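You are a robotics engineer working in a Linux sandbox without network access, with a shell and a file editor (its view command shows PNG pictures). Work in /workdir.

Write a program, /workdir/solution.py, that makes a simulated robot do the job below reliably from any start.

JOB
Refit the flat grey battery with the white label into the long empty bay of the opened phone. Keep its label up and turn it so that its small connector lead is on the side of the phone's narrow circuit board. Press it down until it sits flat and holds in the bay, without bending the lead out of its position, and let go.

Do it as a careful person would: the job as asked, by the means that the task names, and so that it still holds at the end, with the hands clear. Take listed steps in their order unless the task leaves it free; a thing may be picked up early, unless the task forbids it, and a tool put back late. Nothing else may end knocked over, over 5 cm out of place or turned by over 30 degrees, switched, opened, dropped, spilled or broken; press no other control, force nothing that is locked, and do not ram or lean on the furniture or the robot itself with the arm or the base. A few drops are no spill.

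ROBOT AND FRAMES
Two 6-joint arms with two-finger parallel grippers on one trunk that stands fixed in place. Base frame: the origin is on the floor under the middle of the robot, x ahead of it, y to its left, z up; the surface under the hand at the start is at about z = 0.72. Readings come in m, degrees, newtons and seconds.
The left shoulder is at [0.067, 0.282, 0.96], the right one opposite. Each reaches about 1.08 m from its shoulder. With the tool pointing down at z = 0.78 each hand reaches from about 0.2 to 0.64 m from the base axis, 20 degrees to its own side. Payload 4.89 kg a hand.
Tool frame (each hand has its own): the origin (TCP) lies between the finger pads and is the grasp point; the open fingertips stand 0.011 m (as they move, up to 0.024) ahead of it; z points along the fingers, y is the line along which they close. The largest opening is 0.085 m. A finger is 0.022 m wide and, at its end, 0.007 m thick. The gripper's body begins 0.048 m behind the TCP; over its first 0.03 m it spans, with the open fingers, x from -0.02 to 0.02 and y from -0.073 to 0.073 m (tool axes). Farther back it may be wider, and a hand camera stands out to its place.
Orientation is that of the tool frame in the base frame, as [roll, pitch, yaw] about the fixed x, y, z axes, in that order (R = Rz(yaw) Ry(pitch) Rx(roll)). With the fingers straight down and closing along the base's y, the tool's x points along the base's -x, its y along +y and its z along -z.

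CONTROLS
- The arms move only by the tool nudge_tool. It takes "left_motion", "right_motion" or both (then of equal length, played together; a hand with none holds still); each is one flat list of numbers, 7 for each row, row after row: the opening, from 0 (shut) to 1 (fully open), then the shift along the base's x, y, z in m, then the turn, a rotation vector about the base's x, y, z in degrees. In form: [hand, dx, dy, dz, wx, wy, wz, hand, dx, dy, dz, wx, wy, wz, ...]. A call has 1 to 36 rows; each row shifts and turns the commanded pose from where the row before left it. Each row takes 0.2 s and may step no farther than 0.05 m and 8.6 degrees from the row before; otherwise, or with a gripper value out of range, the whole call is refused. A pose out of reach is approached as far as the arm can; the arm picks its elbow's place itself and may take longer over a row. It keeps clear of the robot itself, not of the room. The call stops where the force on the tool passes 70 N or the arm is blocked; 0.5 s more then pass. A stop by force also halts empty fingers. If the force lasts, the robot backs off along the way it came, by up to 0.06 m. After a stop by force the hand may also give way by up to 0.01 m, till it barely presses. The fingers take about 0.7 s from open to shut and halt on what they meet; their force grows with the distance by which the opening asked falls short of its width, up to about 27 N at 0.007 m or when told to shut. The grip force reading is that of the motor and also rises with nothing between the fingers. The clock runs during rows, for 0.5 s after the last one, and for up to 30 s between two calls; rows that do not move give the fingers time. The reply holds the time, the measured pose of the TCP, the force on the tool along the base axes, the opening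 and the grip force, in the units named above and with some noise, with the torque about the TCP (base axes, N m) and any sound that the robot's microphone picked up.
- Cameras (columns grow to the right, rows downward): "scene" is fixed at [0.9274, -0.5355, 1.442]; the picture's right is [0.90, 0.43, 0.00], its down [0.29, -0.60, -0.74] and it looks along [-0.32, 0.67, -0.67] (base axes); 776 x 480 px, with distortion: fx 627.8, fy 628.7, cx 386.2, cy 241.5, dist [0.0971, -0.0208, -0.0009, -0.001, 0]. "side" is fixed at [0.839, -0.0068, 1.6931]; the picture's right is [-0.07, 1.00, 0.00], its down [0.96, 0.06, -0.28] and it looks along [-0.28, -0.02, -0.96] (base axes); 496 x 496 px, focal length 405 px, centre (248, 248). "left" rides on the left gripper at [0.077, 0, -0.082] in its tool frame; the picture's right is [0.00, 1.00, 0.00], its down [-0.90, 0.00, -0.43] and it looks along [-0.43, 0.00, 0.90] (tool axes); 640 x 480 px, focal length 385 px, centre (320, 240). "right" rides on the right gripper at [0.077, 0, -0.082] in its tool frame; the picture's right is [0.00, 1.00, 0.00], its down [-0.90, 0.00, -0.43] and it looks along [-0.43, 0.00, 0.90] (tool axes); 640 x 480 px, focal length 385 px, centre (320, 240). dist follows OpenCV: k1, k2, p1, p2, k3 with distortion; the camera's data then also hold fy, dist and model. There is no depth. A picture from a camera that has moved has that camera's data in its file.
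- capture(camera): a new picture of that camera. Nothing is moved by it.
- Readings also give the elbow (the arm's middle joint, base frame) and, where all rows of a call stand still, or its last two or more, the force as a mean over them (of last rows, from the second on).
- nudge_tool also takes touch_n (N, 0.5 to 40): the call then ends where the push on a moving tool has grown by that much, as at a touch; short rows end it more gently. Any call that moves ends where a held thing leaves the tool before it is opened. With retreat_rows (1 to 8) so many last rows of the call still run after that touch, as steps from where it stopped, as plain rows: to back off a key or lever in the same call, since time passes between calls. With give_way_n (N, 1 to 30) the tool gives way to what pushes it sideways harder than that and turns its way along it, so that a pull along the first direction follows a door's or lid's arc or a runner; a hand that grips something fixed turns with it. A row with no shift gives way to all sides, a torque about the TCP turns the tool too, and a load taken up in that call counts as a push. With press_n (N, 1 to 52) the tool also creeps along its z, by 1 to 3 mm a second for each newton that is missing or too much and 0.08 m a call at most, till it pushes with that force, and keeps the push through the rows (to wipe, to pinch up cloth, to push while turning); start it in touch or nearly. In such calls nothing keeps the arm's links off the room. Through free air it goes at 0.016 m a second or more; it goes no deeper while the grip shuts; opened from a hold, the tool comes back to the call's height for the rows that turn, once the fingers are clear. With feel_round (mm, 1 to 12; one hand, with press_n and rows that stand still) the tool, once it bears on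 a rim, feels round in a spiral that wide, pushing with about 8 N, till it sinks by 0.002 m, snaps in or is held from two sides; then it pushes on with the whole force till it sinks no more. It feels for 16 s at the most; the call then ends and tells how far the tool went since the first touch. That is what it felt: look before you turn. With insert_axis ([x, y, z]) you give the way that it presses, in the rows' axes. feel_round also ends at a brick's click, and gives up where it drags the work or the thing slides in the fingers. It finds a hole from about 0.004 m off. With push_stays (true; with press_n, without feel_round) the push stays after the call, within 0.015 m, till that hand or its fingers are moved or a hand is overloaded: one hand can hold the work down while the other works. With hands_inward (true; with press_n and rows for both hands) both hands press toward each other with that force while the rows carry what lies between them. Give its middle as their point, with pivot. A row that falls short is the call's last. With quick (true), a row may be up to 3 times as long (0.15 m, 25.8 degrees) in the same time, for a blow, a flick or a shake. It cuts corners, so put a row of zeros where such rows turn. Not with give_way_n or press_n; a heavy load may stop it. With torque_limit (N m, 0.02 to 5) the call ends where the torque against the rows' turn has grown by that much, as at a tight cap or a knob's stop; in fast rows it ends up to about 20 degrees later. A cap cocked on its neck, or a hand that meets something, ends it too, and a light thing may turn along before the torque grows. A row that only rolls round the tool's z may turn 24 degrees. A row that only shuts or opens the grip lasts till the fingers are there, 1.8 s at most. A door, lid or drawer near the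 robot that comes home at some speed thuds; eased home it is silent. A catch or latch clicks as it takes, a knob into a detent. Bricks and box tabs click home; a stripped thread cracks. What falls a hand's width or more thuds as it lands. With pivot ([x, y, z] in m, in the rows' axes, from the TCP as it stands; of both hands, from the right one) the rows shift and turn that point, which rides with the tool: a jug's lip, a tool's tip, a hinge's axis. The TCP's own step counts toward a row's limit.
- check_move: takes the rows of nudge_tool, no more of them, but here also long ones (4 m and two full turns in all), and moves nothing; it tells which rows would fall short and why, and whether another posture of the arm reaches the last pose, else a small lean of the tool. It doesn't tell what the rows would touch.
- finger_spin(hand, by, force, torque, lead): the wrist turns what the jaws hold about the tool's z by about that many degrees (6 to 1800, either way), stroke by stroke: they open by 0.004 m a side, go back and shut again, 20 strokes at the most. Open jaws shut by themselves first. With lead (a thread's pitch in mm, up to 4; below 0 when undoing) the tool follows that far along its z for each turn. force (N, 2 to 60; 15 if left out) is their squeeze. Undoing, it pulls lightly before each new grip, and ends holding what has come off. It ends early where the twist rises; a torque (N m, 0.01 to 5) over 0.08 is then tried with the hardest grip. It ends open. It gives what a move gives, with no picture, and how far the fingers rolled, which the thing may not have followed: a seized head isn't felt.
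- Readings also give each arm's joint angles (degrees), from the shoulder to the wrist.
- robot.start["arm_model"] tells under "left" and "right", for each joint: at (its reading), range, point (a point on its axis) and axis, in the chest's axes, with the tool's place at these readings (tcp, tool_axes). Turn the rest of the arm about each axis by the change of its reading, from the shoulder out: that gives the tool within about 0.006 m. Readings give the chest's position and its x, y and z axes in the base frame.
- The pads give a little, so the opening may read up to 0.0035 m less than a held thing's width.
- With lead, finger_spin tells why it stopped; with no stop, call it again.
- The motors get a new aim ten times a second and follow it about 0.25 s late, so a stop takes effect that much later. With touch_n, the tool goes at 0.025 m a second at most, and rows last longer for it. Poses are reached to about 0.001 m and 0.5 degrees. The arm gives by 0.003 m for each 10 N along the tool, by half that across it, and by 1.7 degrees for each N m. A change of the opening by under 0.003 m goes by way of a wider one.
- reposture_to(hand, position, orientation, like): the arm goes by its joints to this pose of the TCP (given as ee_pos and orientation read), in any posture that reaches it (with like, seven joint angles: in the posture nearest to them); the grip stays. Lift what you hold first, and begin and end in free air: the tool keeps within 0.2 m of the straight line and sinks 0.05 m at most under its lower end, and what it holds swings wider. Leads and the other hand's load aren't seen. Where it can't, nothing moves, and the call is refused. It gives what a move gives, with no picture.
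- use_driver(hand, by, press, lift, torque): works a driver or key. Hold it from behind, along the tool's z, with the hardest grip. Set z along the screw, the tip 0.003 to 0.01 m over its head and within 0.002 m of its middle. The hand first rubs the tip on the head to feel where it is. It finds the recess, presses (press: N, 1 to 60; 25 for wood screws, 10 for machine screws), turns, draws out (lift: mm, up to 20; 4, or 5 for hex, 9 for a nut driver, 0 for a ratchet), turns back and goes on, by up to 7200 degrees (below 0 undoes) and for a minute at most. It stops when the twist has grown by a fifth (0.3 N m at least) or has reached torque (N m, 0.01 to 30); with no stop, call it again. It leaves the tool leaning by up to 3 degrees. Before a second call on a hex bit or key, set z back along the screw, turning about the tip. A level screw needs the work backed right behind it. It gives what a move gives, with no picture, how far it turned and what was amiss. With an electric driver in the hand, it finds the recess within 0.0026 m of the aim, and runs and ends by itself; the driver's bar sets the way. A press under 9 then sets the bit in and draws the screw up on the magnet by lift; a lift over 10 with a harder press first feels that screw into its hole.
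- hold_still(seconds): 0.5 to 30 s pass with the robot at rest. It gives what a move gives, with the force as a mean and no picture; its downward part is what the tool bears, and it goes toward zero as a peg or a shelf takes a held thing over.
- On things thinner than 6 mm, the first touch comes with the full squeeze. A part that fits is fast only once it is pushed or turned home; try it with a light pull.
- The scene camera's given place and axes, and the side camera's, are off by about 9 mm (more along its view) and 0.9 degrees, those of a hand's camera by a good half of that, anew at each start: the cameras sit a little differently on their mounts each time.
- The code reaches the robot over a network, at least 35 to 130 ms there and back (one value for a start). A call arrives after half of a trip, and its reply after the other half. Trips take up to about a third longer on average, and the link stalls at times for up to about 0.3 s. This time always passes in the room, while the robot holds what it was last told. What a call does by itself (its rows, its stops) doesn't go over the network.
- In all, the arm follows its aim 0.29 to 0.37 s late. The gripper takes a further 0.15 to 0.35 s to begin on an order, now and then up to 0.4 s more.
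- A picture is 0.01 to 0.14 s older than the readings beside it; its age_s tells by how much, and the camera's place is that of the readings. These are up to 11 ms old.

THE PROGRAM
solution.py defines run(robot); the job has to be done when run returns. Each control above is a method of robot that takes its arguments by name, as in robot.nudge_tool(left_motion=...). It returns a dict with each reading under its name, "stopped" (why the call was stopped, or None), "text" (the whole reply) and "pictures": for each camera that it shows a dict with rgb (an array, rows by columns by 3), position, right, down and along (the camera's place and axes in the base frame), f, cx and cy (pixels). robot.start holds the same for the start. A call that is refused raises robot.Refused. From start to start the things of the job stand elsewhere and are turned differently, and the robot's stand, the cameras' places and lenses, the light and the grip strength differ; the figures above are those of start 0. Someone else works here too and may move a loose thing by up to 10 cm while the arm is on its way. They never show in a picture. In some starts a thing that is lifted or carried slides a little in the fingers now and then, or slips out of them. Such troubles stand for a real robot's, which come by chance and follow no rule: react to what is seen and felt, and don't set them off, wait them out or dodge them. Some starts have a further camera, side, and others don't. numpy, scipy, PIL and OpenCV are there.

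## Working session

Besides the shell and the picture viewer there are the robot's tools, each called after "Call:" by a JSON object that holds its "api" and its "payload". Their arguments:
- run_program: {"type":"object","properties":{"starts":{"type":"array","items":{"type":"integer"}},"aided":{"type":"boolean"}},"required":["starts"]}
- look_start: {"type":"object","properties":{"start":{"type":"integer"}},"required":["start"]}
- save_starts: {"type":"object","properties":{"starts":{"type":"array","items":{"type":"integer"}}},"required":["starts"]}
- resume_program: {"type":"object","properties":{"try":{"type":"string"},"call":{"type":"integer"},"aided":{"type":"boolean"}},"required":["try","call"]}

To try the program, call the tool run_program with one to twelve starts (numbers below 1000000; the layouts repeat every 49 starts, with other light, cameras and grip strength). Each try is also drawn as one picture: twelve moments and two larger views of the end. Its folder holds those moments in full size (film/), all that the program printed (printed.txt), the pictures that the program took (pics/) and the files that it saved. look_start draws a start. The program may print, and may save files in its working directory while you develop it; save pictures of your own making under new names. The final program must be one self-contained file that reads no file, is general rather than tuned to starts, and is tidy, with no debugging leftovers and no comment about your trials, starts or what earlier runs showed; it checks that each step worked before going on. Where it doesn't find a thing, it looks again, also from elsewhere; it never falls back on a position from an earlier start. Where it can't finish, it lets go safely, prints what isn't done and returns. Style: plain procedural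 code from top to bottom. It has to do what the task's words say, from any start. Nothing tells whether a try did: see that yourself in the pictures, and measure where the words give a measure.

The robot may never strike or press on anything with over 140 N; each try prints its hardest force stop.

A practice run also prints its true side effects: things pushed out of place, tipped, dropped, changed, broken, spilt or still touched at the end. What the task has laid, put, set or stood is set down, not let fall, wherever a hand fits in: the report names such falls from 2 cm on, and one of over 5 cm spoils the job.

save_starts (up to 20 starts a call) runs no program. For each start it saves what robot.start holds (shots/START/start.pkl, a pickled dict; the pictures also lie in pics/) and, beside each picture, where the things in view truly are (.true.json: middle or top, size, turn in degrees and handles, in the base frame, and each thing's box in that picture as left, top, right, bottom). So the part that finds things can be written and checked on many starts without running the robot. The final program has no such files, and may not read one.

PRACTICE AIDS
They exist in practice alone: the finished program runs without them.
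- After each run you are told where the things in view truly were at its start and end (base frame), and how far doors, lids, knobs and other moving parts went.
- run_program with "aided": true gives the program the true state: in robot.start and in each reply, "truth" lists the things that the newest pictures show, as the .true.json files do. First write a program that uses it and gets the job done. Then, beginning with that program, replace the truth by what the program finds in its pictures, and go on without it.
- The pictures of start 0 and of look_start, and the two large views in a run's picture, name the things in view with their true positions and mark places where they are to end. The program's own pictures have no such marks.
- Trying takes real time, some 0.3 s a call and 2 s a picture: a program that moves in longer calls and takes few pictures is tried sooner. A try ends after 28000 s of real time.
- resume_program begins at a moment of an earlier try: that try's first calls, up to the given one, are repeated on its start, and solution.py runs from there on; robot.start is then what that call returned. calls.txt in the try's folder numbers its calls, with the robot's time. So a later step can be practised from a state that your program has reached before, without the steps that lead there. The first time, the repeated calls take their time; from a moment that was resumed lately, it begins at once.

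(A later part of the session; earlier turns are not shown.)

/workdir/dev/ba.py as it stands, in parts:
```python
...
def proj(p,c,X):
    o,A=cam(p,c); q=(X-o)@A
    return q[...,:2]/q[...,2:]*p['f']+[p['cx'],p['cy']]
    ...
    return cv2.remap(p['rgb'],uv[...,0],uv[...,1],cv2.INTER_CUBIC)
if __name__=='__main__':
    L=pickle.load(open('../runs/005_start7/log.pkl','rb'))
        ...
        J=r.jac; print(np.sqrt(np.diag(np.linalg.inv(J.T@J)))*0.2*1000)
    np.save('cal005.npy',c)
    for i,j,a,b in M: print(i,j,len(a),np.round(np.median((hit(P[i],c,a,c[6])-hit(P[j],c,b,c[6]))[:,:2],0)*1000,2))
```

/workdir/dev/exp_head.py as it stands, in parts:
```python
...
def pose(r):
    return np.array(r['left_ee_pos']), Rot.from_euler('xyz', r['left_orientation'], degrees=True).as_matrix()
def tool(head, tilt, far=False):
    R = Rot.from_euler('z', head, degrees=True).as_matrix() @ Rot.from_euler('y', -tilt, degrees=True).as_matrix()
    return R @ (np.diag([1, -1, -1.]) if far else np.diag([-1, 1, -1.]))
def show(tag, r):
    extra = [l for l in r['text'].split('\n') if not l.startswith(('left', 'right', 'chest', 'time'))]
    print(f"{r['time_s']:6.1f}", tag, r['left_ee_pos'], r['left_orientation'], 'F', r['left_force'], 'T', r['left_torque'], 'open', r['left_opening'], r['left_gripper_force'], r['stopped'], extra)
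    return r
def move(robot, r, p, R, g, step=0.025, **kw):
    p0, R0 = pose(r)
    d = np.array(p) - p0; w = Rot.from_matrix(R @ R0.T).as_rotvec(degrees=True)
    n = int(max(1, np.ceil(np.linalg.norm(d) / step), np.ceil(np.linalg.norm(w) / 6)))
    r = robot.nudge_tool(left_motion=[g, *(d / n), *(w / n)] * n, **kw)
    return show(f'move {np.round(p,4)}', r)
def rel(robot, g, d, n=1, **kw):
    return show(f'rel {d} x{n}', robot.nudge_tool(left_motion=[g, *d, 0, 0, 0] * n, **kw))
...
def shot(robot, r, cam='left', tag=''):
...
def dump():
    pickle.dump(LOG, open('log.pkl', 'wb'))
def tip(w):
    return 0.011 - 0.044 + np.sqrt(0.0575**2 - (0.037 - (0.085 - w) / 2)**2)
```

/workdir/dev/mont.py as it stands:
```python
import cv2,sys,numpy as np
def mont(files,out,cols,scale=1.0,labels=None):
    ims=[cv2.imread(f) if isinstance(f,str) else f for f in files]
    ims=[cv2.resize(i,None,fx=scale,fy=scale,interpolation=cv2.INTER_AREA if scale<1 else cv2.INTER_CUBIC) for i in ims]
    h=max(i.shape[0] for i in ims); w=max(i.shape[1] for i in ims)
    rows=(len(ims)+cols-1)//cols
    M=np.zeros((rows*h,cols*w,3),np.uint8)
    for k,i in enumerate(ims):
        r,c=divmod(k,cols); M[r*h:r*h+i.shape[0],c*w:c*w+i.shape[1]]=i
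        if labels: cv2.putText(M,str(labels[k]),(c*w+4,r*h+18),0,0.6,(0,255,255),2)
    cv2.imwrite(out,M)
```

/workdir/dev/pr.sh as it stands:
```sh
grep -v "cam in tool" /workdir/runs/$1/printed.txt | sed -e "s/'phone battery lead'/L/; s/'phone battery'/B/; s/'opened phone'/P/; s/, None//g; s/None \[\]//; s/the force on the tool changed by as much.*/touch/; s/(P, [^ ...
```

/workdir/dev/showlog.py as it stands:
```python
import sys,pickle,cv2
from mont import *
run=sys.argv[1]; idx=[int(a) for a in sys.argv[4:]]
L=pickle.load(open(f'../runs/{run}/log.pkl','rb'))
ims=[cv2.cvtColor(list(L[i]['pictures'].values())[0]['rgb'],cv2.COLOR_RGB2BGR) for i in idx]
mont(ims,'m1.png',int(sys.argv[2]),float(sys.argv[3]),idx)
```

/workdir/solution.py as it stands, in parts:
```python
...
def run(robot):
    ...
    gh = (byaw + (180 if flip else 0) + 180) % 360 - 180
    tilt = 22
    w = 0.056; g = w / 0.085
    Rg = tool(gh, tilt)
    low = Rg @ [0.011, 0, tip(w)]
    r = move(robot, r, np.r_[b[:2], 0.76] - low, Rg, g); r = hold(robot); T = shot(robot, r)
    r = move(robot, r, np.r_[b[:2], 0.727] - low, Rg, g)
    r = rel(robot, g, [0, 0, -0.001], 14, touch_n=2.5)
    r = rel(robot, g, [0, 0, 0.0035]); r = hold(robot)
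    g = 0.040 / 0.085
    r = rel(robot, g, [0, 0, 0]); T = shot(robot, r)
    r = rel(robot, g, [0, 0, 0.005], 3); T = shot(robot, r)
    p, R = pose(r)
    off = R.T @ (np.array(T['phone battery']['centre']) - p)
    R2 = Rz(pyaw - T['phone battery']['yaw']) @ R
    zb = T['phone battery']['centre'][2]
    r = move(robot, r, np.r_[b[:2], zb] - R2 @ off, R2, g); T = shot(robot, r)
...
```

```bash
cd /workdir/dev; sh pr.sh 009_start7 | head -50
```

```text
   1.2 move [0.5713 0.1943 0.97  ] [0.5711, 0.1941, 0.9701] [-180.0, 0.1, -180.0] F [0.4, 0.5, -0.1] open 0.085 0.0 
   3.5 move [0.62 0.02 0.97] [0.6196, 0.0196, 0.9693] [179.9, 0.0, -180.0] F [0.3, 0.4, -0.5] open 0.085 0.1 
   5.9 move [0.76 0.02 0.86] [0.7594, 0.021, 0.8602] [-179.6, 4.7, -180.0] F [0.3, 0.3, 0.2] open 0.085 0.2 
   7.0 hold [0.7593, 0.0212, 0.8602] [-179.6, 4.8, -180.0] F [0.0, 0.0, -0.2] open 0.085 0.1 
   shot 0  [(B, [0.77, 0.02, 0.722], -90.0, 0, [0.72, 0.724]), (L, [0.736, 0.047, 0.723], -0.0)]
   8.9 move [0.77   0.02   0.7542] [0.7711, 0.0195, 0.7538] [179.6, -0.1, -180.0] F [0.3, 0.3, -0.2] open 0.0 24.9 
  11.4 rel [0, 0, -0.001] x14 [0.771, 0.0196, 0.7475] [179.6, 0.0, -180.0] F [-0.1, -0.3, 0.2] open 0.0 21.3 stopped in row 10 (left hand): touch
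  14.8 rel [-0.01, 0, 0] x13 [0.6413, 0.0193, 0.7472] [179.7, 0.2, -180.0] F [1.0, -0.1, 3.1] open 0.0 21.1 
  16.1 rel [0, 0, 0.02] x3 [0.6403, 0.0195, 0.8051] [179.6, 0.0, -180.0] F [0.3, -0.4, -0.5] open 0.0 25.2 
  18.1 rel [0, 0, 0] x1 [0.6404, 0.0195, 0.805] [179.6, 0.0, -180.0] F [-0.5, -0.5, 0.0] open 0.0853 0.0 
   shot 1  [(B, [0.643, 0.02, 0.722], -90.0, 0, [0.72, 0.724]), (L, [0.61, 0.047, 0.723], -0.0)]
  22.2 move [0.643  0.0173 0.7826] [0.6432, 0.018, 0.7829] [-179.9, 22.2, 90.1] F [0.1, 0.3, -0.1] open 0.0564 0.0 
  23.3 hold [0.6432, 0.018, 0.7829] [-179.9, 22.2, 90.2] F [0.1, -0.4, -1.0] open 0.0564 0.0 
   shot 2  [(B, [0.643, 0.02, 0.722], -90.0, 0, [0.72, 0.724]), (L, [0.61, 0.047, 0.723], -0.0)]
  24.7 move [0.643  0.0173 0.7496] [0.6438, 0.0173, 0.75] [-179.9, 21.9, 89.8] F [0.2, -0.4, 0.3] open 0.0564 0.1 
  27.2 rel [0, 0, -0.001] x14 [0.6438, 0.0171, 0.7423] [-179.9, 21.8, 89.8] F [-1.3, 0.4, -0.8] open 0.0564 0.1 stopped in row 10 (left hand): touch
  28.2 rel [0, 0, 0.0035] x1 [0.6437, 0.0175, 0.7456] [-179.9, 21.9, 89.8] F [-0.2, -0.7, -0.3] open 0.0564 0.2 
  29.3 hold [0.6437, 0.0175, 0.7455] [-179.9, 21.9, 89.8] F [-0.1, 0.0, -0.1] open 0.0564 0.1 
  30.6 rel [0, 0, 0] x1 [0.6437, 0.0173, 0.7467] [-179.8, 21.9, 89.8] F [0.8, 0.1, 1.5] open 0.0456 16.8 
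   shot 3  [(B, [0.643, 0.02, 0.722], -90.0, 0, [0.72, 0.724]), (L, [0.61, 0.047, 0.723], -0.0)]
  32.1 rel [0, 0, 0.005] x3 [0.6434, 0.0176, 0.7607] [-179.9, 21.8, 89.8] F [-0.8, 0.4, -0.3] open 0.0456 17.1 
   shot 4  [(B, [0.643, 0.02, 0.736], -90.0, 0, [0.734, 0.738]), (L, [0.61, 0.047, 0.737], -0.0)]
  34.9 move [0.6454 0.0204 0.7607] [0.6445, 0.019, 0.7611] [-179.9, 21.7, 140.4] F [-0.9, 0.9, 0.0] open 0.0389 0.1 stopped in row 11 (left hand): the held thing left the tool; the commanded pose is now the measured one 
   shot 5  [(B, [0.641, 0.017, 0.722], -44.0, 0, [0.72, 0.724]), (L, [0.598, 0.012, 0.723], -0.0)]
  37.2 move [0.7918 0.0294 0.7607] [0.7906, 0.0296, 0.7609] [-179.9, 21.8, 179.6] F [-0.4, -1.6, 0.5] open 0.04 0.1 
  38.3 hold [0.7907, 0.0293, 0.7604] [-179.9, 21.9, 180.0] F [0.7, 0.4, 0.5] open 0.04 0.1 
   shot 6  [(B, [0.641, 0.017, 0.722], -44.0, 0, [0.72, 0.724]), (P, [0.894, 0.017, 0.723], 0.0, 0, [0.72, 0.727])]
  40.2 move [0.8918 0.0294 0.7607] [0.8916, 0.0294, 0.7608] [179.9, 21.6, 179.5] F [-0.1, -0.4, 0.1] open 0.04 0.1 
  41.3 hold [0.8917, 0.0295, 0.7609] [180.0, 21.8, 179.5] F [-0.4, -0.4, -0.8] open 0.04 0.0 
   shot 7  [(P, [0.894, 0.017, 0.723], 0.0, 0, [0.72, 0.727])]
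seat [0.8894 0.029  0.723 ] 0.0
  42.4 move [0.8918 0.0294 0.7557] [0.8922, 0.0292, 0.7553] [-180.0, 21.8, 180.0] F [0.3, 0.9, 0.0] open 0.04 0.1 
  43.5 hold [0.8922, 0.0292, 0.7555] [-180.0, 21.8, 180.0] F [-0.4, -0.4, -1.0] open 0.04 0.0 
   shot 8  [(P, [0.894, 0.017, 0.723], 0.0, 0, [0.72, 0.727])]
  46.5 rel [0, 0, -0.001] x10 [0.8925, 0.0294, 0.7474] [-180.0, 21.8, 180.0] F [0.7, 1.9, 0.8] open 0.0398 0.0 stopped in row 10 (left hand): touch
   shot 9  [(P, [0.894, 0.019, 0.723], 0.0, 0, [0.72, 0.727])]
  48.6 rel [0, 0, 0] x1 [0.8922, 0.0293, 0.7483] [-180.0, 21.8, 180.0] F [0.2, 0.7, 1.4] open 0.0526 0.0 
   shot 10  [(P, [0.893, 0.025, 0.723], 0.0, 0, [0.72, 0.727])]
  50.1 rel [0, 0, 0.01] x3 [0.8932, 0.0289, 0.7774] [180.0, 21.7, 180.0] F [0.5, 0.0, -0.3] open 0.0526 0.2 
  51.2 hold [0.8933, 0.0289, 0.7774] [-180.0, 21.8, -180.0] F [-0.3, 0.0, 0.1] open 0.0526 0.1 
   shot 11  [(P, [0.893, 0.025, 0.723], -1.0, 0, [0.72, 0.727])]
Traceback (most recent call last):
  File "solution.py", line 79, in run
    print(T[B], T[P], T.get(L))
          ~^^^^^^^^^^^^^^^^^
KeyError: B
```

```bash
cd /workdir; sed -i 's/rel(robot, g, \[0, 0, 0.0035\])/rel(robot, g, [0, 0, 0.002])/' solution.py; cat runs/009_start7/calls.txt | cut -c1-150 | head -30
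```

```text
1 1.2 s nudge_tool
2 3.5 s nudge_tool
3 5.9 s nudge_tool
4 7.0 s hold_still
5 7.1 s capture
6 8.9 s nudge_tool
7 11.4 s nudge_tool
8 14.8 s nudge_tool
9 16.1 s nudge_tool
10 18.1 s nudge_tool
11 18.2 s capture
12 22.2 s nudge_tool
13 23.3 s hold_still
14 23.4 s capture
15 24.7 s nudge_tool
16 27.2 s nudge_tool
17 28.2 s nudge_tool
18 29.3 s hold_still
19 30.6 s nudge_tool
20 30.8 s capture
21 32.1 s nudge_tool
22 32.2 s capture
23 34.9 s nudge_tool
24 35.0 s capture
25 37.2 s nudge_tool
26 38.3 s hold_still
27 38.4 s capture
28 40.2 s nudge_tool
29 41.3 s hold_still
30 41.4 s capture
```

Call:
{"api": "run_program", "payload": {"starts": [7], "aided": true}}

```text
start 7: the program ran to its end; ended at 51 s after 40 calls; force stops 0; side effects: none; picture: runs/010_start7/film.png
truly, at the start (base frame, m): opened phone middle [0.894, 0.017, 0.723], turned 0.0 degrees; alcohol bottle cap middle [0.4, -0.1, 0.822], turned 90.0 degrees; navy curtain middle [0.624, -0.382, 1.033], its own corners [[0.604, -0.549, 0.153], [0.633, -0.208, 0.154], [0.637, -0.205, 1.91], [0.619, -0.55, 1.91]], 2% lying open; sealed cleaner tin middle [0.729, 0.173, 0.788], turned 83.0 degrees; alcohol bottle middle [0.4, -0.1, 0.766], turned 90.0 degrees; glass screen guard middle [0.652, 0.271, 0.72], turned 142.0 degrees; teal precision screwdriver middle [0.5, 0.106, 0.728], turned 90.0 degrees; plastic spudger middle [0.5, 0.3, 0.723], turned 90.0 degrees; parts case handle middle [0.415, 0.05, 0.806], turned to -0.0 degrees (shut 0.0, open 178.0); phone display middle [0.777, 0.167, 0.792], turned 173.0 degrees; parts case latch middle [0.442, 0.05, 0.756], turned to 0.0 degrees (shut 0.0, open 80.0); parts case lid middle [0.4, 0.05, 0.792], turned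 to -0.0 degrees (shut 0.0, open 100.0); driver swivel cap middle [0.5, 0.037, 0.726], turned to 0.0 degrees (shut 0.0, open 360.0); lamp lower arm middle [0.839, 0.308, 0.942], turned to -0.0 degrees (shut -15.0, open 35.0); white wiping rag middle [0.743, 0.313, 0.724], its own corners [[0.743, 0.214, 0.721], [0.679, 0.306, 0.721], [0.746, 0.407, 0.721], [0.681, 0.321, 0.723]], 58% lying open; aluminium parts case middle [0.4, 0.05, 0.745], turned 90.0 degrees
truly, at the end (base frame, m): opened phone middle [0.894, 0.019, 0.723], turned 0.0 degrees; phone battery middle [0.89, 0.031, 0.724], turned 0.0 degrees; phone battery lead middle [0.863, -0.002, 0.725], turned to -0.0 degrees (shut 0.0, open 95.0); board screw middle [0.858, -0.015, 0.723], turned 0.0 degrees; board screw middle [0.835, 0.001, 0.725], turned 0.0 degrees; board screw middle [0.823, 0.034, 0.724], turned 0.0 degrees; antenna plate middle [0.962, 0.021, 0.725], turned 0.0 degrees; board screw middle [0.826, -0.007, 0.724], turned 0.0 degrees; camera bracket middle [0.961, -0.007, 0.725], turned 0.0 degrees; rear camera module middle [0.958, -0.007, 0.723], turned 0.0 degrees; opening pick middle [0.872, 0.133, 0.72], turned 78.0 degrees; steel probe middle [0.862, 0.145, 0.722], turned 60.0 degrees; battery cover middle [0.791, 0.099, 0.72], turned -13.0 degrees; black mini screwdriver middle [0.868, 0.166, 0.724], turned 58.0 degrees; sim card middle [0.865, -0.127, 0.747], turned 96.0 degrees; sim tray middle [0.861, -0.128, 0.746], turned 96.0 degrees
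truly, parts that move: parts case handle turns from 0 (shut) to 178 (open) degrees: -0 at the start, -0 to -0 on the way, -0 at the end; parts case latch turns from 0 (shut) to 80 (open) degrees: 0 at the start, 0 to 0 on the way, 0 at the end; parts case lid turns from 0 (shut) to 100 (open) degrees: -0 at the start, -0 to -0 on the way, -0 at the end; driver swivel cap turns from 0 (shut) to 360 (open) degrees: 0 at the start, 0 to 0 on the way, 0 at the end; lamp lower arm turns from -15 (shut) to 35 (open) degrees: -0 at the start, -0 to -0 on the way, -0 at the end; phone battery lead turns from 0 (shut) to 95 (open) degrees: -0 at the start, -0 to -0 on the way, -0 at the end
.029, 0.731], 0.0, 0, None, [0.729, 0.733]), ('opened phone', [0.894, 0.017, 0.723], 0.0, 0, None, [0.72, 0.727]), ('phone battery lead', [0.862, -0.005, 0.732], None, None, -0.0, None)]
      cam in tool [ 77.4   0.6 -82. ] [-0.4293 -0.0015  0.9031] 0.035
  46.6 rel [0, 0, -0.001] x10 [0.8907, 0.0289, 0.7501] [179.8, 22.2, -180.0] F [0.9, -0.1, -0.7] T [0.03, -0.04, 0.01] open 0.047 21.1 stopped in row 7 (left hand): the force on the tool changed by as much as was asked; the commanded pose now lies on the row's line, as far along as the tool got ["stopped in row 7 (left hand): the force on the tool changed by as much as was asked; the commanded pose now lies on the row's line, as far along as the tool got"]
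   shot 9  [('phone battery', [0.889, 0.029, 0.727], 0.0, 0, None, [0.725, 0.729]), ('opened phone', [0.894, 0.017, 0.723], 0.0, 0, None, [0.72, 0.727]), ('phone battery lead', [0.862, -0.005, 0.728], None, None, -0.0, None)]
      cam in tool [ 77.2   0.1 -81.9] [-0.4288  0.0004  0.9034] 0.036
  48.6 rel [0, 0, 0] x1 [0.8918, 0.0292, 0.7505] [179.8, 22.2, -179.9] F [-0.7, -0.1, 1.1] T [0.01, 0.01, 0.01] open 0.052 0.1 None []
   shot 10  [('phone battery', [0.89, 0.031, 0.724], 0.0, 0, None, [0.723, 0.726]), ('opened phone', [0.894, 0.019, 0.723], 0.0, 0, None, [0.72, 0.727]), ('phone battery lead', [0.863, -0.002, 0.725], None, None, -0.0, None)]
      cam in tool [ 77.3   0.4 -82.2] [-0.4288 -0.0012  0.9034] 0.019
  50.0 rel [0, 0, 0.01] x3 [0.8915, 0.029, 0.7804] [179.8, 22.2, -179.9] F [0.7, 0.1, 0.4] T [-0.01, 0.0, 0.02] open 0.052 0.1 None []
  51.2 hold [0.8916, 0.029, 0.7802] [179.8, 22.2, -179.9] F [-0.2, -0.3, -0.4] T [-0.02, 0.02, 0.0] open 0.052 0.0 None []
   shot 11  [('phone battery', [0.89, 0.031, 0.724], 0.0, 0, None, [0.723, 0.726]), ('opened phone', [0.894, 0.019, 0.723], 0.0, 0, None, [0.72, 0.727]), ('phone battery lead', [0.863, -0.002, 0.725], None, None, -0.0, None)]
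      cam in tool [ 77.1   0.3 -82.1] [-0.4288 -0.0013  0.9034] 0.038
{'name': 'phone battery', 'centre': [0.89, 0.031, 0.724], 'size': [0.118, 0.047, 0.004], 'yaw': 0.0, 'tilt': 0, 'foot_top_z': [0.723, 0.726]} {'name': 'opened phone', 'centre': [0.894, 0.019, 0.723], 'size': [0.159, 0.079, 0.007], 'yaw': 0.0, 'tilt': 0, 'foot_top_z': [0.72, 0.727]} {'name': 'phone battery lead', 'centre': [0.863, -0.002, 0.725], 'handles': [[0.865, -0.007, 0.725]], 'moves': 'turns', 'axis': [-1.0, -0.01, 0.0], 'pivot': [0.89, 0.008, 0.725], 'now': -0.0, 'shut_open': [0.0, 95.0]}
```

```bash
cd /workdir/dev; sh pr.sh 010_start7 | sed -n 11,40p; python showlog.py 010_start7 3 0.9 2 3 6 7 8 9 10 11
```

```text
   shot 1  [(B, [0.641, 0.02, 0.722], -90.0, 0, [0.72, 0.724]), (L, [0.608, 0.047, 0.723], -0.0)]
  22.3 move [0.641  0.0173 0.7826] [0.6401, 0.018, 0.7832] [179.9, 22.0, 89.9] F [0.1, 0.3, -0.1] open 0.0564 0.0 
  23.5 hold [0.6402, 0.018, 0.7832] [180.0, 22.0, 90.0] F [0.3, -1.6, 0.0] open 0.0564 0.2 
   shot 2  [(B, [0.641, 0.02, 0.722], -90.0, 0, [0.72, 0.724]), (L, [0.608, 0.047, 0.723], -0.0)]
  24.7 move [0.641  0.0173 0.7496] [0.6417, 0.0176, 0.75] [180.0, 22.0, 90.0] F [0.5, -0.2, 0.2] open 0.0564 0.0 
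  27.4 rel [0, 0, -0.001] x14 [0.6415, 0.0175, 0.7424] [180.0, 22.0, 90.0] F [0.4, -1.2, 0.4] open 0.0564 0.6 stopped in row 10 (left hand): touch
  28.4 rel [0, 0, 0.002] x1 [0.6417, 0.0176, 0.7443] [180.0, 22.0, 90.0] F [-0.3, 0.4, 0.1] open 0.0564 0.0 
  29.5 hold [0.6417, 0.0176, 0.7443] [180.0, 22.0, 90.0] F [0.1, -0.6, 1.0] open 0.0564 0.1 
  30.8 rel [0, 0, 0] x1 [0.6417, 0.0176, 0.7443] [180.0, 22.0, 90.0] F [0.1, 0.6, -0.1] open 0.047 21.3 
   shot 3  [(B, [0.642, 0.02, 0.722], -90.0, 0, [0.72, 0.724]), (L, [0.608, 0.047, 0.723], -0.0)]
  32.3 rel [0, 0, 0.005] x3 [0.6416, 0.0175, 0.7593] [180.0, 22.0, 90.0] F [0.5, 0.8, 1.3] open 0.047 20.9 
   shot 4  [(B, [0.642, 0.019, 0.737], -90.0, 0, [0.735, 0.739]), (L, [0.608, 0.047, 0.738], -0.0)]
  36.2 move [0.6425 0.0196 0.7593] [0.6433, 0.0189, 0.7593] [-179.8, 21.9, -179.8] F [-0.6, 0.5, -0.1] open 0.047 21.0 
   shot 5  [(B, [0.641, 0.018, 0.737], 0.0, 0, [0.735, 0.739]), (L, [0.614, -0.015, 0.738], -0.0)]
  38.3 move [0.7909 0.0286 0.7593] [0.7904, 0.0279, 0.7591] [-179.7, 21.9, -179.8] F [0.6, 0.0, -0.1] open 0.047 21.0 
  39.4 hold [0.7904, 0.0279, 0.7589] [179.8, 22.0, -180.0] F [-0.4, -0.7, -0.2] open 0.047 21.4 
   shot 6  [(B, [0.788, 0.028, 0.736], 0.0, 0, [0.734, 0.738]), (L, [0.761, -0.006, 0.737], -0.0)]
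  41.3 move [0.8909 0.0286 0.7593] [0.8909, 0.0283, 0.7597] [-179.7, 22.1, 179.8] F [-0.7, -0.3, -0.9] open 0.047 21.2 
  42.4 hold [0.8907, 0.0285, 0.7593] [-179.7, 22.1, 179.8] F [-0.1, -0.4, -0.3] open 0.047 21.0 
   shot 7  [(B, [0.889, 0.029, 0.737], 0.0, 0, [0.735, 0.739]), (L, [0.861, -0.005, 0.738], -0.0)]
seat [0.8894 0.029  0.723 ] 0.0
  43.5 move [0.8909 0.0286 0.7533] [0.8908, 0.0284, 0.7539] [179.8, 22.2, -179.9] F [-0.6, -0.6, 0.0] open 0.047 20.8 
  44.6 hold [0.8909, 0.0285, 0.7536] [179.8, 22.2, -179.9] F [-0.8, -1.1, -1.4] open 0.047 20.9 
   shot 8  [(B, [0.889, 0.029, 0.731], 0.0, 0, [0.729, 0.733]), (L, [0.862, -0.005, 0.732], -0.0)]
  46.6 rel [0, 0, -0.001] x10 [0.8907, 0.0289, 0.7501] [179.8, 22.2, -180.0] F [0.9, -0.1, -0.7] open 0.047 21.1 stopped in row 7 (left hand): touch
   shot 9  [(B, [0.889, 0.029, 0.727], 0.0, 0, [0.725, 0.729]), (L, [0.862, -0.005, 0.728], -0.0)]
  48.6 rel [0, 0, 0] x1 [0.8918, 0.0292, 0.7505] [179.8, 22.2, -179.9] F [-0.7, -0.1, 1.1] open 0.052 0.1 
   shot 10  [(B, [0.89, 0.031, 0.724], 0.0, 0, [0.723, 0.726]), (L, [0.863, -0.002, 0.725], -0.0)]
  50.0 rel [0, 0, 0.01] x3 [0.8915, 0.029, 0.7804] [179.8, 22.2, -179.9] F [0.7, 0.1, 0.4] open 0.052 0.1 
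  51.2 hold [0.8916, 0.029, 0.7802] [179.8, 22.2, -179.9] F [-0.2, -0.3, -0.4] open 0.052 0.0 
```

View /workdir/dev/m1.png

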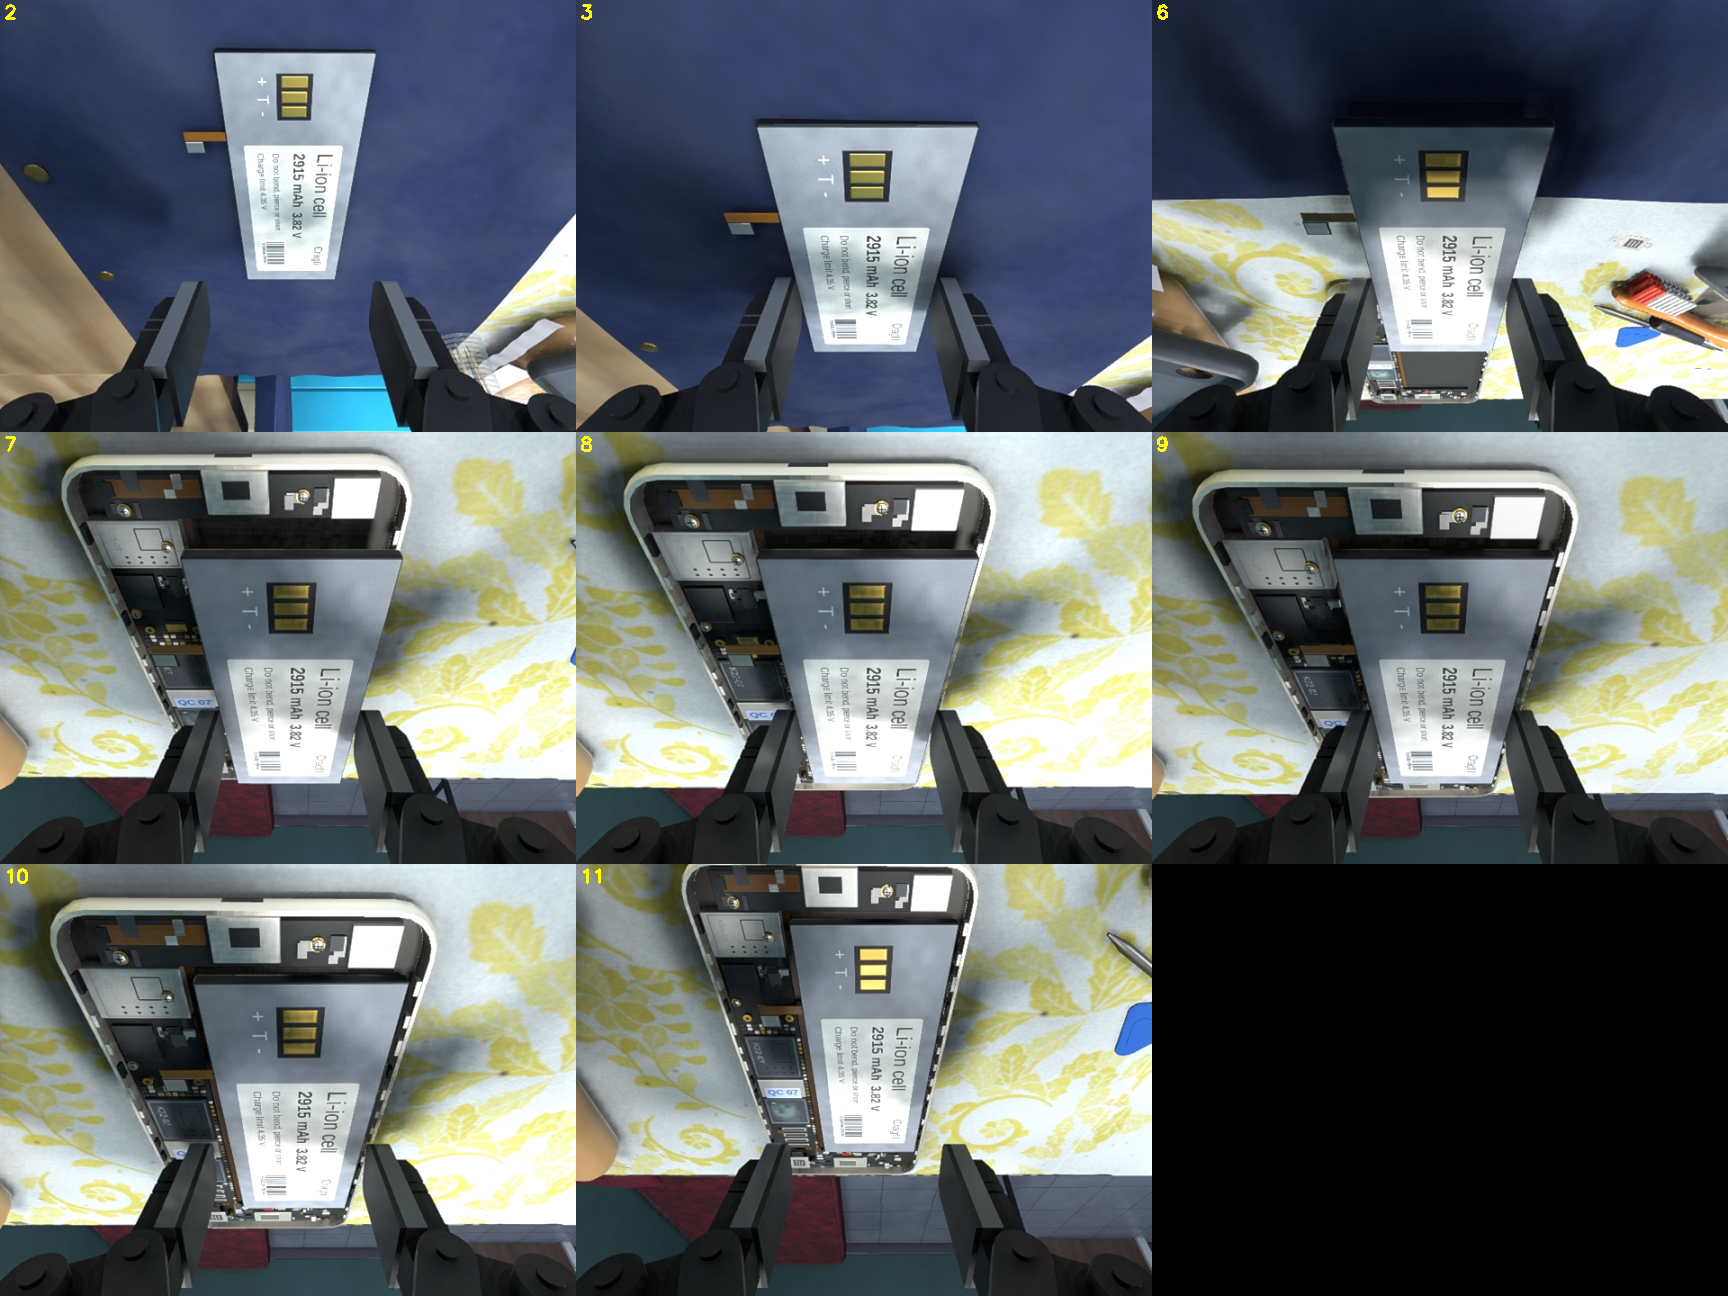

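```bash
cd /workdir; cp solution.py dev/aided1.py; cat dev/exp_head.py - > solution.py <<'EOF'
def hold(robot): return show('hold', robot.hold_still(seconds=0.5))
def Rz(a): return Rot.from_euler('z', a, degrees=True).as_matrix()
def run(robot):
    r = hold(robot); T = shot(robot, r)
    b = np.array(T['phone battery']['centre'])
    R = tool(0, 22)
    low = R @ [0.011, 0, tip(0)]
    r = rel(robot, 0, [0, 0, 0])
    r = move(robot, r, np.r_[b[:2], 0.732] - low, R, 0)
    r = rel(robot, 0, [0, 0, -0.001], 14, touch_n=2.5); T = shot(robot, r)
    print('low', (pose(r)[0] + low))
    for k in range(9):
        r = rel(robot, 0, [0, 0, -0.0012]); T = shot(robot, r)
        print('low', (pose(r)[0] + low))
        if r['left_force'][2] > 30: break
    r = rel(robot, 0, [0, 0, 0.01], 4); r = rel(robot, 1, [0, 0, 0]); T = shot(robot, r)
    print(T['phone battery'], T['opened phone'], T.get('phone battery lead'))
    dump()
EOF
```

```text
(no output)
```

Call:
{"api": "resume_program", "payload": {"try": "010_start7", "call": 40, "aided": true}}

```text
start 7: the program ran to its end; ended at 71 s after 27 calls; force stops 0; side effects: none; picture: runs/011_start7/film.png
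truly, at the start (base frame, m): opened phone middle [0.894, 0.017, 0.723], turned 0.0 degrees; alcohol bottle cap middle [0.4, -0.1, 0.822], turned 90.0 degrees; navy curtain middle [0.624, -0.382, 1.033], its own corners [[0.604, -0.549, 0.153], [0.633, -0.208, 0.154], [0.637, -0.205, 1.91], [0.619, -0.55, 1.91]], 2% lying open; sealed cleaner tin middle [0.729, 0.173, 0.788], turned 83.0 degrees; alcohol bottle middle [0.4, -0.1, 0.766], turned 90.0 degrees; glass screen guard middle [0.652, 0.271, 0.72], turned 142.0 degrees; teal precision screwdriver middle [0.5, 0.106, 0.728], turned 90.0 degrees; plastic spudger middle [0.5, 0.3, 0.723], turned 90.0 degrees; parts case handle middle [0.415, 0.05, 0.806], turned to -0.0 degrees (shut 0.0, open 178.0); phone display middle [0.777, 0.167, 0.792], turned 173.0 degrees; parts case latch middle [0.442, 0.05, 0.756], turned to 0.0 degrees (shut 0.0, open 80.0); parts case lid middle [0.4, 0.05, 0.792], turned to -0.0 degrees (shut 0.0, open 100.0); driver swivel cap middle [0.5, 0.037, 0.726], turned to 0.0 degrees (shut 0.0, open 360.0); lamp lower arm middle [0.839, 0.308, 0.942], turned to -0.0 degrees (shut -15.0, open 35.0); white wiping rag middle [0.743, 0.313, 0.724], its own corners [[0.743, 0.214, 0.721], [0.679, 0.306, 0.721], [0.746, 0.407, 0.721], [0.681, 0.321, 0.723]], 58% lying open; aluminium parts case middle [0.4, 0.05, 0.745], turned 90.0 degrees
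truly, at the end (base frame, m): opened phone middle [0.894, 0.019, 0.723], turned 0.0 degrees; phone battery middle [0.89, 0.031, 0.723], turned 0.0 degrees; phone battery lead middle [0.863, -0.003, 0.724], turned to -0.0 degrees (shut 0.0, open 95.0); board screw middle [0.858, -0.015, 0.723], turned 0.0 degrees; board screw middle [0.835, 0.001, 0.725], turned 0.0 degrees; board screw middle [0.823, 0.034, 0.724], turned 0.0 degrees; antenna plate middle [0.962, 0.021, 0.725], turned 0.0 degrees; board screw middle [0.826, -0.007, 0.724], turned 0.0 degrees; camera bracket middle [0.961, -0.007, 0.725], turned 0.0 degrees; rear camera module middle [0.958, -0.007, 0.723], turned 0.0 degrees; opening pick middle [0.872, 0.133, 0.72], turned 78.0 degrees; steel probe middle [0.862, 0.145, 0.722], turned 60.0 degrees; battery cover middle [0.791, 0.099, 0.72], turned -13.0 degrees; black mini screwdriver middle [0.868, 0.166, 0.724], turned 58.0 degrees; cleaning toothbrush middle [0.863, 0.184, 0.725], turned -120.0 degrees; sim card middle [0.865, -0.127, 0.747], turned 96.0 degrees
truly, parts that move: parts case handle turns from 0 (shut) to 178 (open) degrees: -0 at the start, -0 to -0 on the way, -0 at the end; parts case latch turns from 0 (shut) to 80 (open) degrees: 0 at the start, 0 to 0 on the way, 0 at the end; parts case lid turns from 0 (shut) to 100 (open) degrees: -0 at the start, -0 to -0 on the way, -0 at the end; driver swivel cap turns from 0 (shut) to 360 (open) degrees: 0 at the start, 0 to 0 on the way, 0 at the end; lamp lower arm turns from -15 (shut) to 35 (open) degrees: -0 at the start, -0 to -0 on the way, -0 at the end; phone battery lead turns from 0 (shut) to 95 (open) degrees: -0 at the start, -0 to -0 on the way, -0 at the end
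rel [0, 0, -0.0012] x1 [0.8907, 0.0305, 0.7518] [-179.7, 22.0, -179.8] F [-1.8, 0.3, 13.2] T [0.0, 0.02, 0.01] open 0.0 20.0 None []
   shot 8  [('phone battery', [0.89, 0.03, 0.724], 0.0, 0, None, [0.722, 0.726]), ('opened phone', [0.894, 0.019, 0.723], 0.0, 0, None, [0.72, 0.727]), ('phone battery lead', [0.863, -0.003, 0.725], None, None, -0.0, None)]
      cam in tool [ 77.1   0.3 -81.7] [-0.4288  0.0007  0.9034] 0.039
low [0.88958007 0.0305     0.72520777]
  66.5 rel [0, 0, -0.0012] x1 [0.8909, 0.0308, 0.7507] [-179.8, 21.9, -179.8] F [-1.6, 1.4, 13.9] T [0.02, 0.0, 0.01] open 0.0 20.8 None ['heard: snap']
   shot 9  [('phone battery', [0.89, 0.031, 0.723], 0.0, 0, None, [0.721, 0.725]), ('opened phone', [0.894, 0.019, 0.723], 0.0, 0, None, [0.72, 0.727]), ('phone battery lead', [0.863, -0.003, 0.724], None, None, -0.0, None)]
      cam in tool [ 77.5   0.4 -82.1] [-0.4297 -0.0008  0.9029] 0.023
low [0.88978007 0.0308     0.72410777]
  67.6 rel [0, 0, -0.0012] x1 [0.891, 0.0308, 0.7507] [-179.8, 21.8, -179.8] F [-3.2, 1.4, 16.0] T [0.02, 0.1, 0.01] open 0.0 21.3 None []
   shot 10  [('phone battery', [0.89, 0.031, 0.723], 0.0, 0, None, [0.721, 0.725]), ('opened phone', [0.894, 0.019, 0.723], 0.0, 0, None, [0.72, 0.727]), ('phone battery lead', [0.863, -0.003, 0.724], None, None, -0.0, None)]
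      cam in tool [ 77.5   0.4 -82. ] [-0.4299 -0.0006  0.9029] 0.05
low [0.88988007 0.0308     0.72410777]
  69.3 rel [0, 0, 0.01] x4 [0.8906, 0.0306, 0.7811] [-179.8, 21.6, -179.8] F [0.4, 0.6, 0.3] T [-0.01, 0.01, 0.02] open 0.0 24.6 None []
  71.0 rel [0, 0, 0] x1 [0.8907, 0.0305, 0.7812] [-179.8, 21.6, -179.8] F [-0.2, -0.7, -0.3] T [-0.05, 0.02, -0.02] open 0.0853 0.1 None []
   shot 11  [('phone battery', [0.89, 0.031, 0.723], 0.0, 0, None, [0.721, 0.725]), ('opened phone', [0.894, 0.019, 0.723], 0.0, 0, None, [0.72, 0.727]), ('phone battery lead', [0.863, -0.003, 0.724], None, None, -0.0, None)]
      cam in tool [ 77.4   0.5 -82.3] [-0.4288 -0.0003  0.9034] 0.025
{'name': 'phone battery', 'centre': [0.89, 0.031, 0.723], 'size': [0.118, 0.047, 0.004], 'yaw': 0.0, 'tilt': 0, 'foot_top_z': [0.721, 0.725]} {'name': 'opened phone', 'centre': [0.894, 0.019, 0.723], 'size': [0.159, 0.079, 0.007], 'yaw': 0.0, 'tilt': 0, 'foot_top_z': [0.72, 0.727]} {'name': 'phone battery lead', 'centre': [0.863, -0.003, 0.724], 'handles': [[0.865, -0.008, 0.724]], 'moves': 'turns', 'axis': [-1.0, -0.01, 0.0], 'pivot': [0.89, 0.007, 0.724], 'now': -0.0, 'shut_open': [0.0, 95.0]}
```

```bash
cd /workdir/dev; sh pr.sh 011_start7 | cut -c1-170 | sed 's/(L.*//' ; python showlog.py 011_start7 2 1.3 0 1 10 11
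```

```text
  52.4 hold [0.8919, 0.0289, 0.7804] [179.8, 22.2, -179.9] F [0.2, -0.2, 0.3] open 0.052 0.1 
   shot 0  [(B, [0.89, 0.031, 0.724], 0.0, 0, [0.723, 0.726]), 
  54.3 rel [0, 0, 0] x1 [0.8919, 0.0289, 0.7804] [179.8, 22.2, -179.9] F [0.0, -0.2, 1.1] open 0.0 24.9 
  55.3 move [0.8911 0.031  0.7586] [0.8914, 0.0312, 0.7589] [-179.8, 21.6, -179.8] F [0.1, 0.1, 0.2] open 0.0 24.7 
  57.8 rel [0, 0, -0.001] x14 [0.891, 0.0307, 0.7524] [-179.8, 21.6, -179.8] F [-0.2, -0.4, 1.4] open 0.0 20.9 stopped in row 10 (left hand): touch
   shot 1  [(B, [0.89, 0.031, 0.724], 0.0, 0, [0.723, 0.726]), 
low [0.88988007 0.0307     0.72580777]
  58.9 rel [0, 0, -0.0012] x1 [0.891, 0.0307, 0.7524] [-179.8, 21.6, -179.8] F [0.4, 0.5, 2.4] open 0.0 21.2 
   shot 2  [(B, [0.89, 0.031, 0.724], 0.0, 0, [0.723, 0.726]), 
low [0.88988007 0.0307     0.72580777]
  60.0 rel [0, 0, -0.0012] x1 [0.891, 0.0307, 0.7521] [-179.8, 21.7, -179.8] F [-0.2, 0.0, 6.1] open 0.0 20.8 
   shot 3  [(B, [0.89, 0.031, 0.724], 0.0, 0, [0.722, 0.726]), 
low [0.88988007 0.0307     0.72550777]
  61.1 rel [0, 0, -0.0012] x1 [0.891, 0.0306, 0.752] [-179.8, 21.7, -179.8] F [-0.6, 1.1, 6.9] open 0.0 20.7 
   shot 4  [(B, [0.89, 0.03, 0.724], 0.0, 0, [0.722, 0.726]), 
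low [0.88988007 0.0306     0.72540777]
  62.2 rel [0, 0, -0.0012] x1 [0.8911, 0.0306, 0.752] [-179.8, 21.7, -179.8] F [-0.9, 0.3, 9.1] open 0.0 20.6 
   shot 5  [(B, [0.89, 0.03, 0.724], 0.0, 0, [0.722, 0.726]), 
low [0.88998007 0.0306     0.72540777]
  63.2 rel [0, 0, -0.0012] x1 [0.891, 0.0307, 0.7519] [-179.7, 21.9, -179.8] F [0.4, 0.5, 8.8] open 0.0 20.7 
   shot 6  [(B, [0.89, 0.031, 0.724], 0.0, 0, [0.722, 0.726]), 
low [0.88988007 0.0307     0.72530777]
  64.3 rel [0, 0, -0.0012] x1 [0.8908, 0.0305, 0.7518] [-179.8, 21.8, -179.8] F [-1.7, 1.4, 12.5] open 0.0 20.9 
   shot 7  [(B, [0.89, 0.03, 0.724], 0.0, 0, [0.722, 0.726]), 
low [0.88968007 0.0305     0.72520777]
  65.4 rel [0, 0, -0.0012] x1 [0.8907, 0.0305, 0.7518] [-179.7, 22.0, -179.8] F [-1.8, 0.3, 13.2] open 0.0 20.0 
   shot 8  [(B, [0.89, 0.03, 0.724], 0.0, 0, [0.722, 0.726]), 
low [0.88958007 0.0305     0.72520777]
  66.5 rel [0, 0, -0.0012] x1 [0.8909, 0.0308, 0.7507] [-179.8, 21.9, -179.8] F [-1.6, 1.4, 13.9] open 0.0 20.8 None ['heard: snap']
   shot 9  [(B, [0.89, 0.031, 0.723], 0.0, 0, [0.721, 0.725]), 
low [0.88978007 0.0308     0.72410777]
  67.6 rel [0, 0, -0.0012] x1 [0.891, 0.0308, 0.7507] [-179.8, 21.8, -179.8] F [-3.2, 1.4, 16.0] open 0.0 21.3 
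   shot 10  [(B, [0.89, 0.031, 0.723], 0.0, 0, [0.721, 0.725]), 
low [0.88988007 0.0308     0.72410777]
  69.3 rel [0, 0, 0.01] x4 [0.8906, 0.0306, 0.7811] [-179.8, 21.6, -179.8] F [0.4, 0.6, 0.3] open 0.0 24.6 
  71.0 rel [0, 0, 0] x1 [0.8907, 0.0305, 0.7812] [-179.8, 21.6, -179.8] F [-0.2, -0.7, -0.3] open 0.0853 0.1 
   shot 11  [(B, [0.89, 0.031, 0.723], 0.0, 0, [0.721, 0.725]), 
{'name': B, 'centre': [0.89, 0.031, 0.723], 'size': [0.118, 0.047, 0.004], 'yaw': 0.0, 'tilt': 0, 'foot_top_z': [0.721, 0.725]} {'name': P, 'centre': [0.894, 0.019, 0.723
```

View /workdir/dev/m1.png

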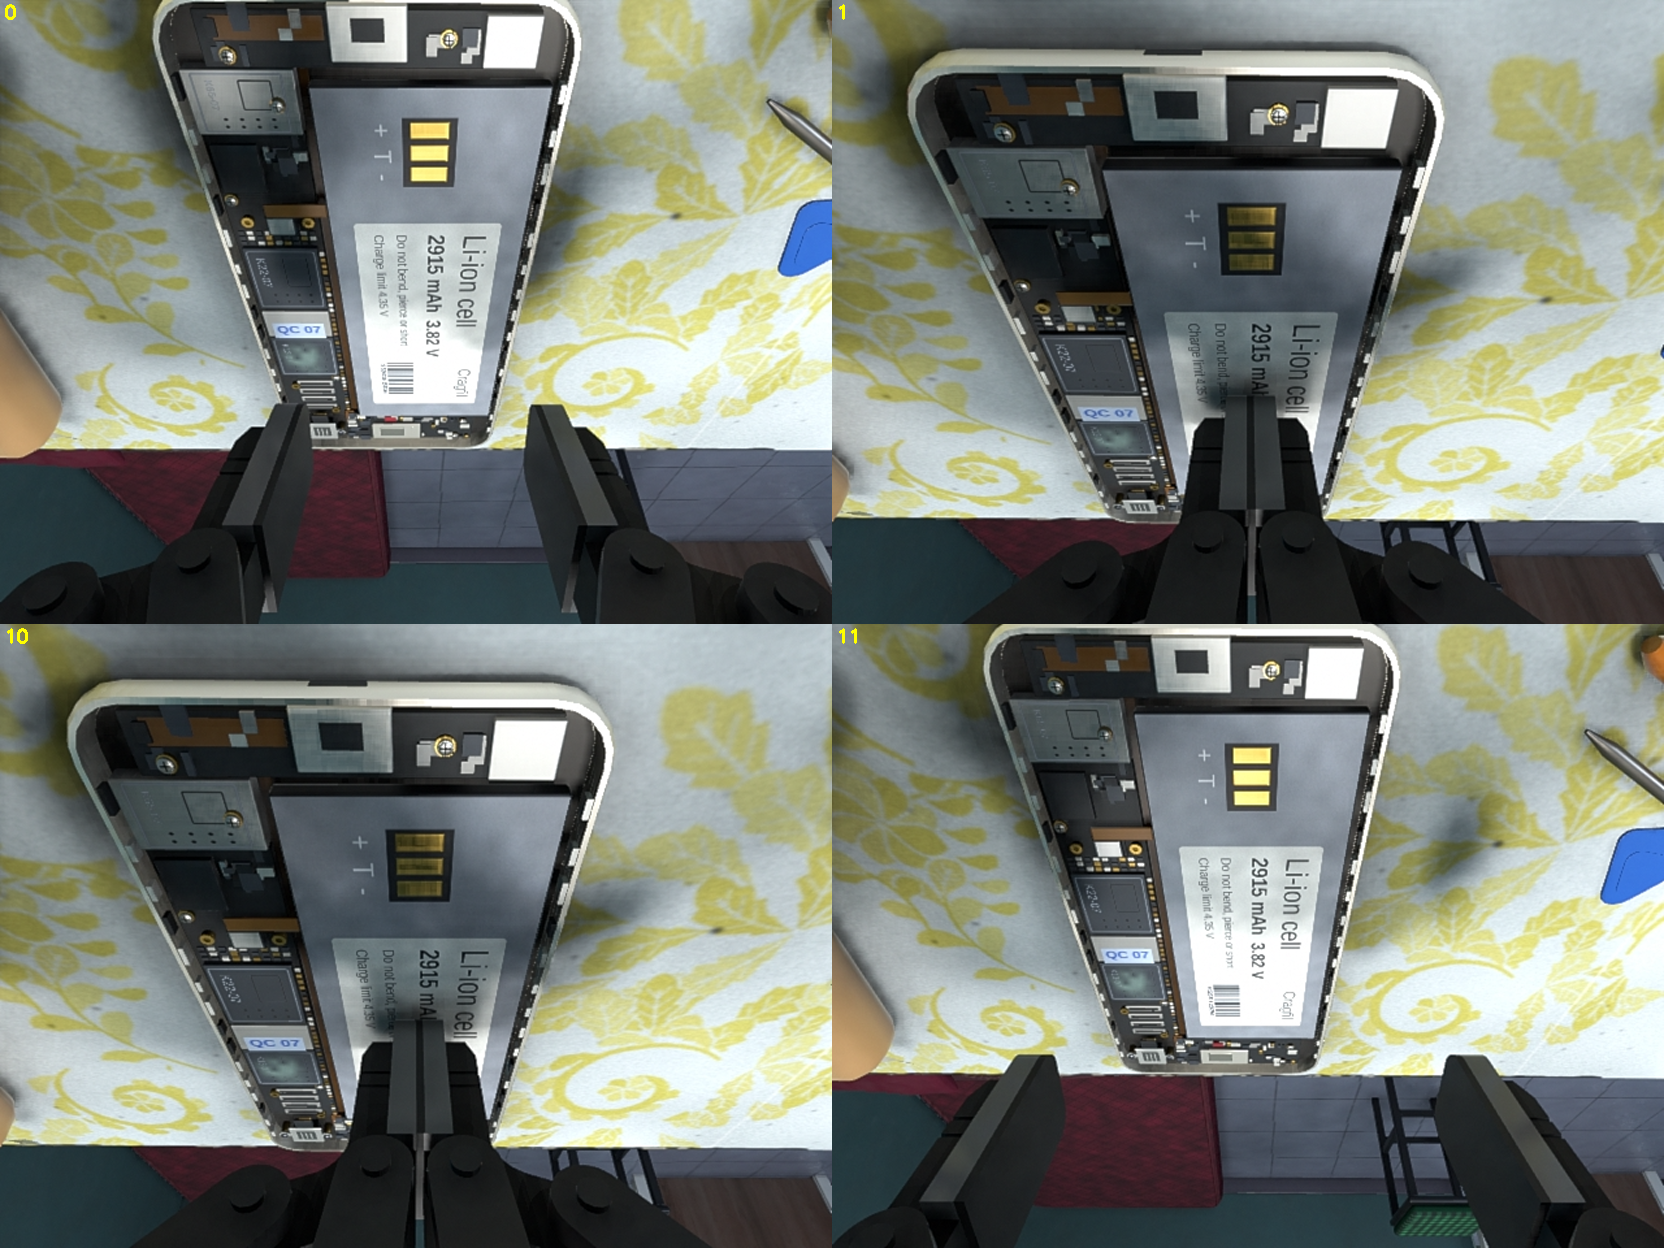

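```bash
cd /workdir/dev; cat > rect.py <<'EOF'
import pickle,numpy as np,cv2
from ba import *
c=np.load('cal005.npy')
L=pickle.load(open('../runs/010_start7/log.pkl','rb'))
def rect(p,ctr,yaw,z,hx,hy,s):
    X,Y=np.meshgrid(np.arange(-hx,hx,s),np.arange(hy,-hy,-s))
    a=np.radians(yaw)
    W=np.dstack([ctr[0]+X*np.cos(a)-Y*np.sin(a),ctr[1]+X*np.sin(a)+Y*np.cos(a),np.full_like(X,z)])
    uv=proj(p,c,W).astype(np.float32)
    im=cv2.remap(p['rgb'],uv[...,0],uv[...,1],cv2.INTER_CUBIC)[...,::-1].copy()
    for x in range(-int(hx*100)*10,int(hx*1000),10):
        u=int((x/1000+hx)/s); cv2.line(im,(u,0),(u,14),(0,255,255),1); cv2.putText(im,str(x),(u-10,28),0,0.45,(0,255,255),1)
    for y in range(-int(hy*100)*10,int(hy*1000),10):
        v=int((hy-y/1000)/s); cv2.line(im,(0,v),(14,v),(0,255,255),1); cv2.putText(im,str(y),(16,v+4),0,0.45,(0,255,255),1)
    return im
if __name__=='__main__':
    a=rect(L[1]['pictures']['left'],(0.641,0.02),-90,0.7236,0.07,0.045,0.0001)
    b=rect(L[2]['pictures']['left'],(0.641,0.02),-90,0.7236,0.07,0.045,0.0001)
    cv2.imwrite('m1.png',np.vstack([a,b]))
EOF
python rect.py
```

```text
(no output)
```

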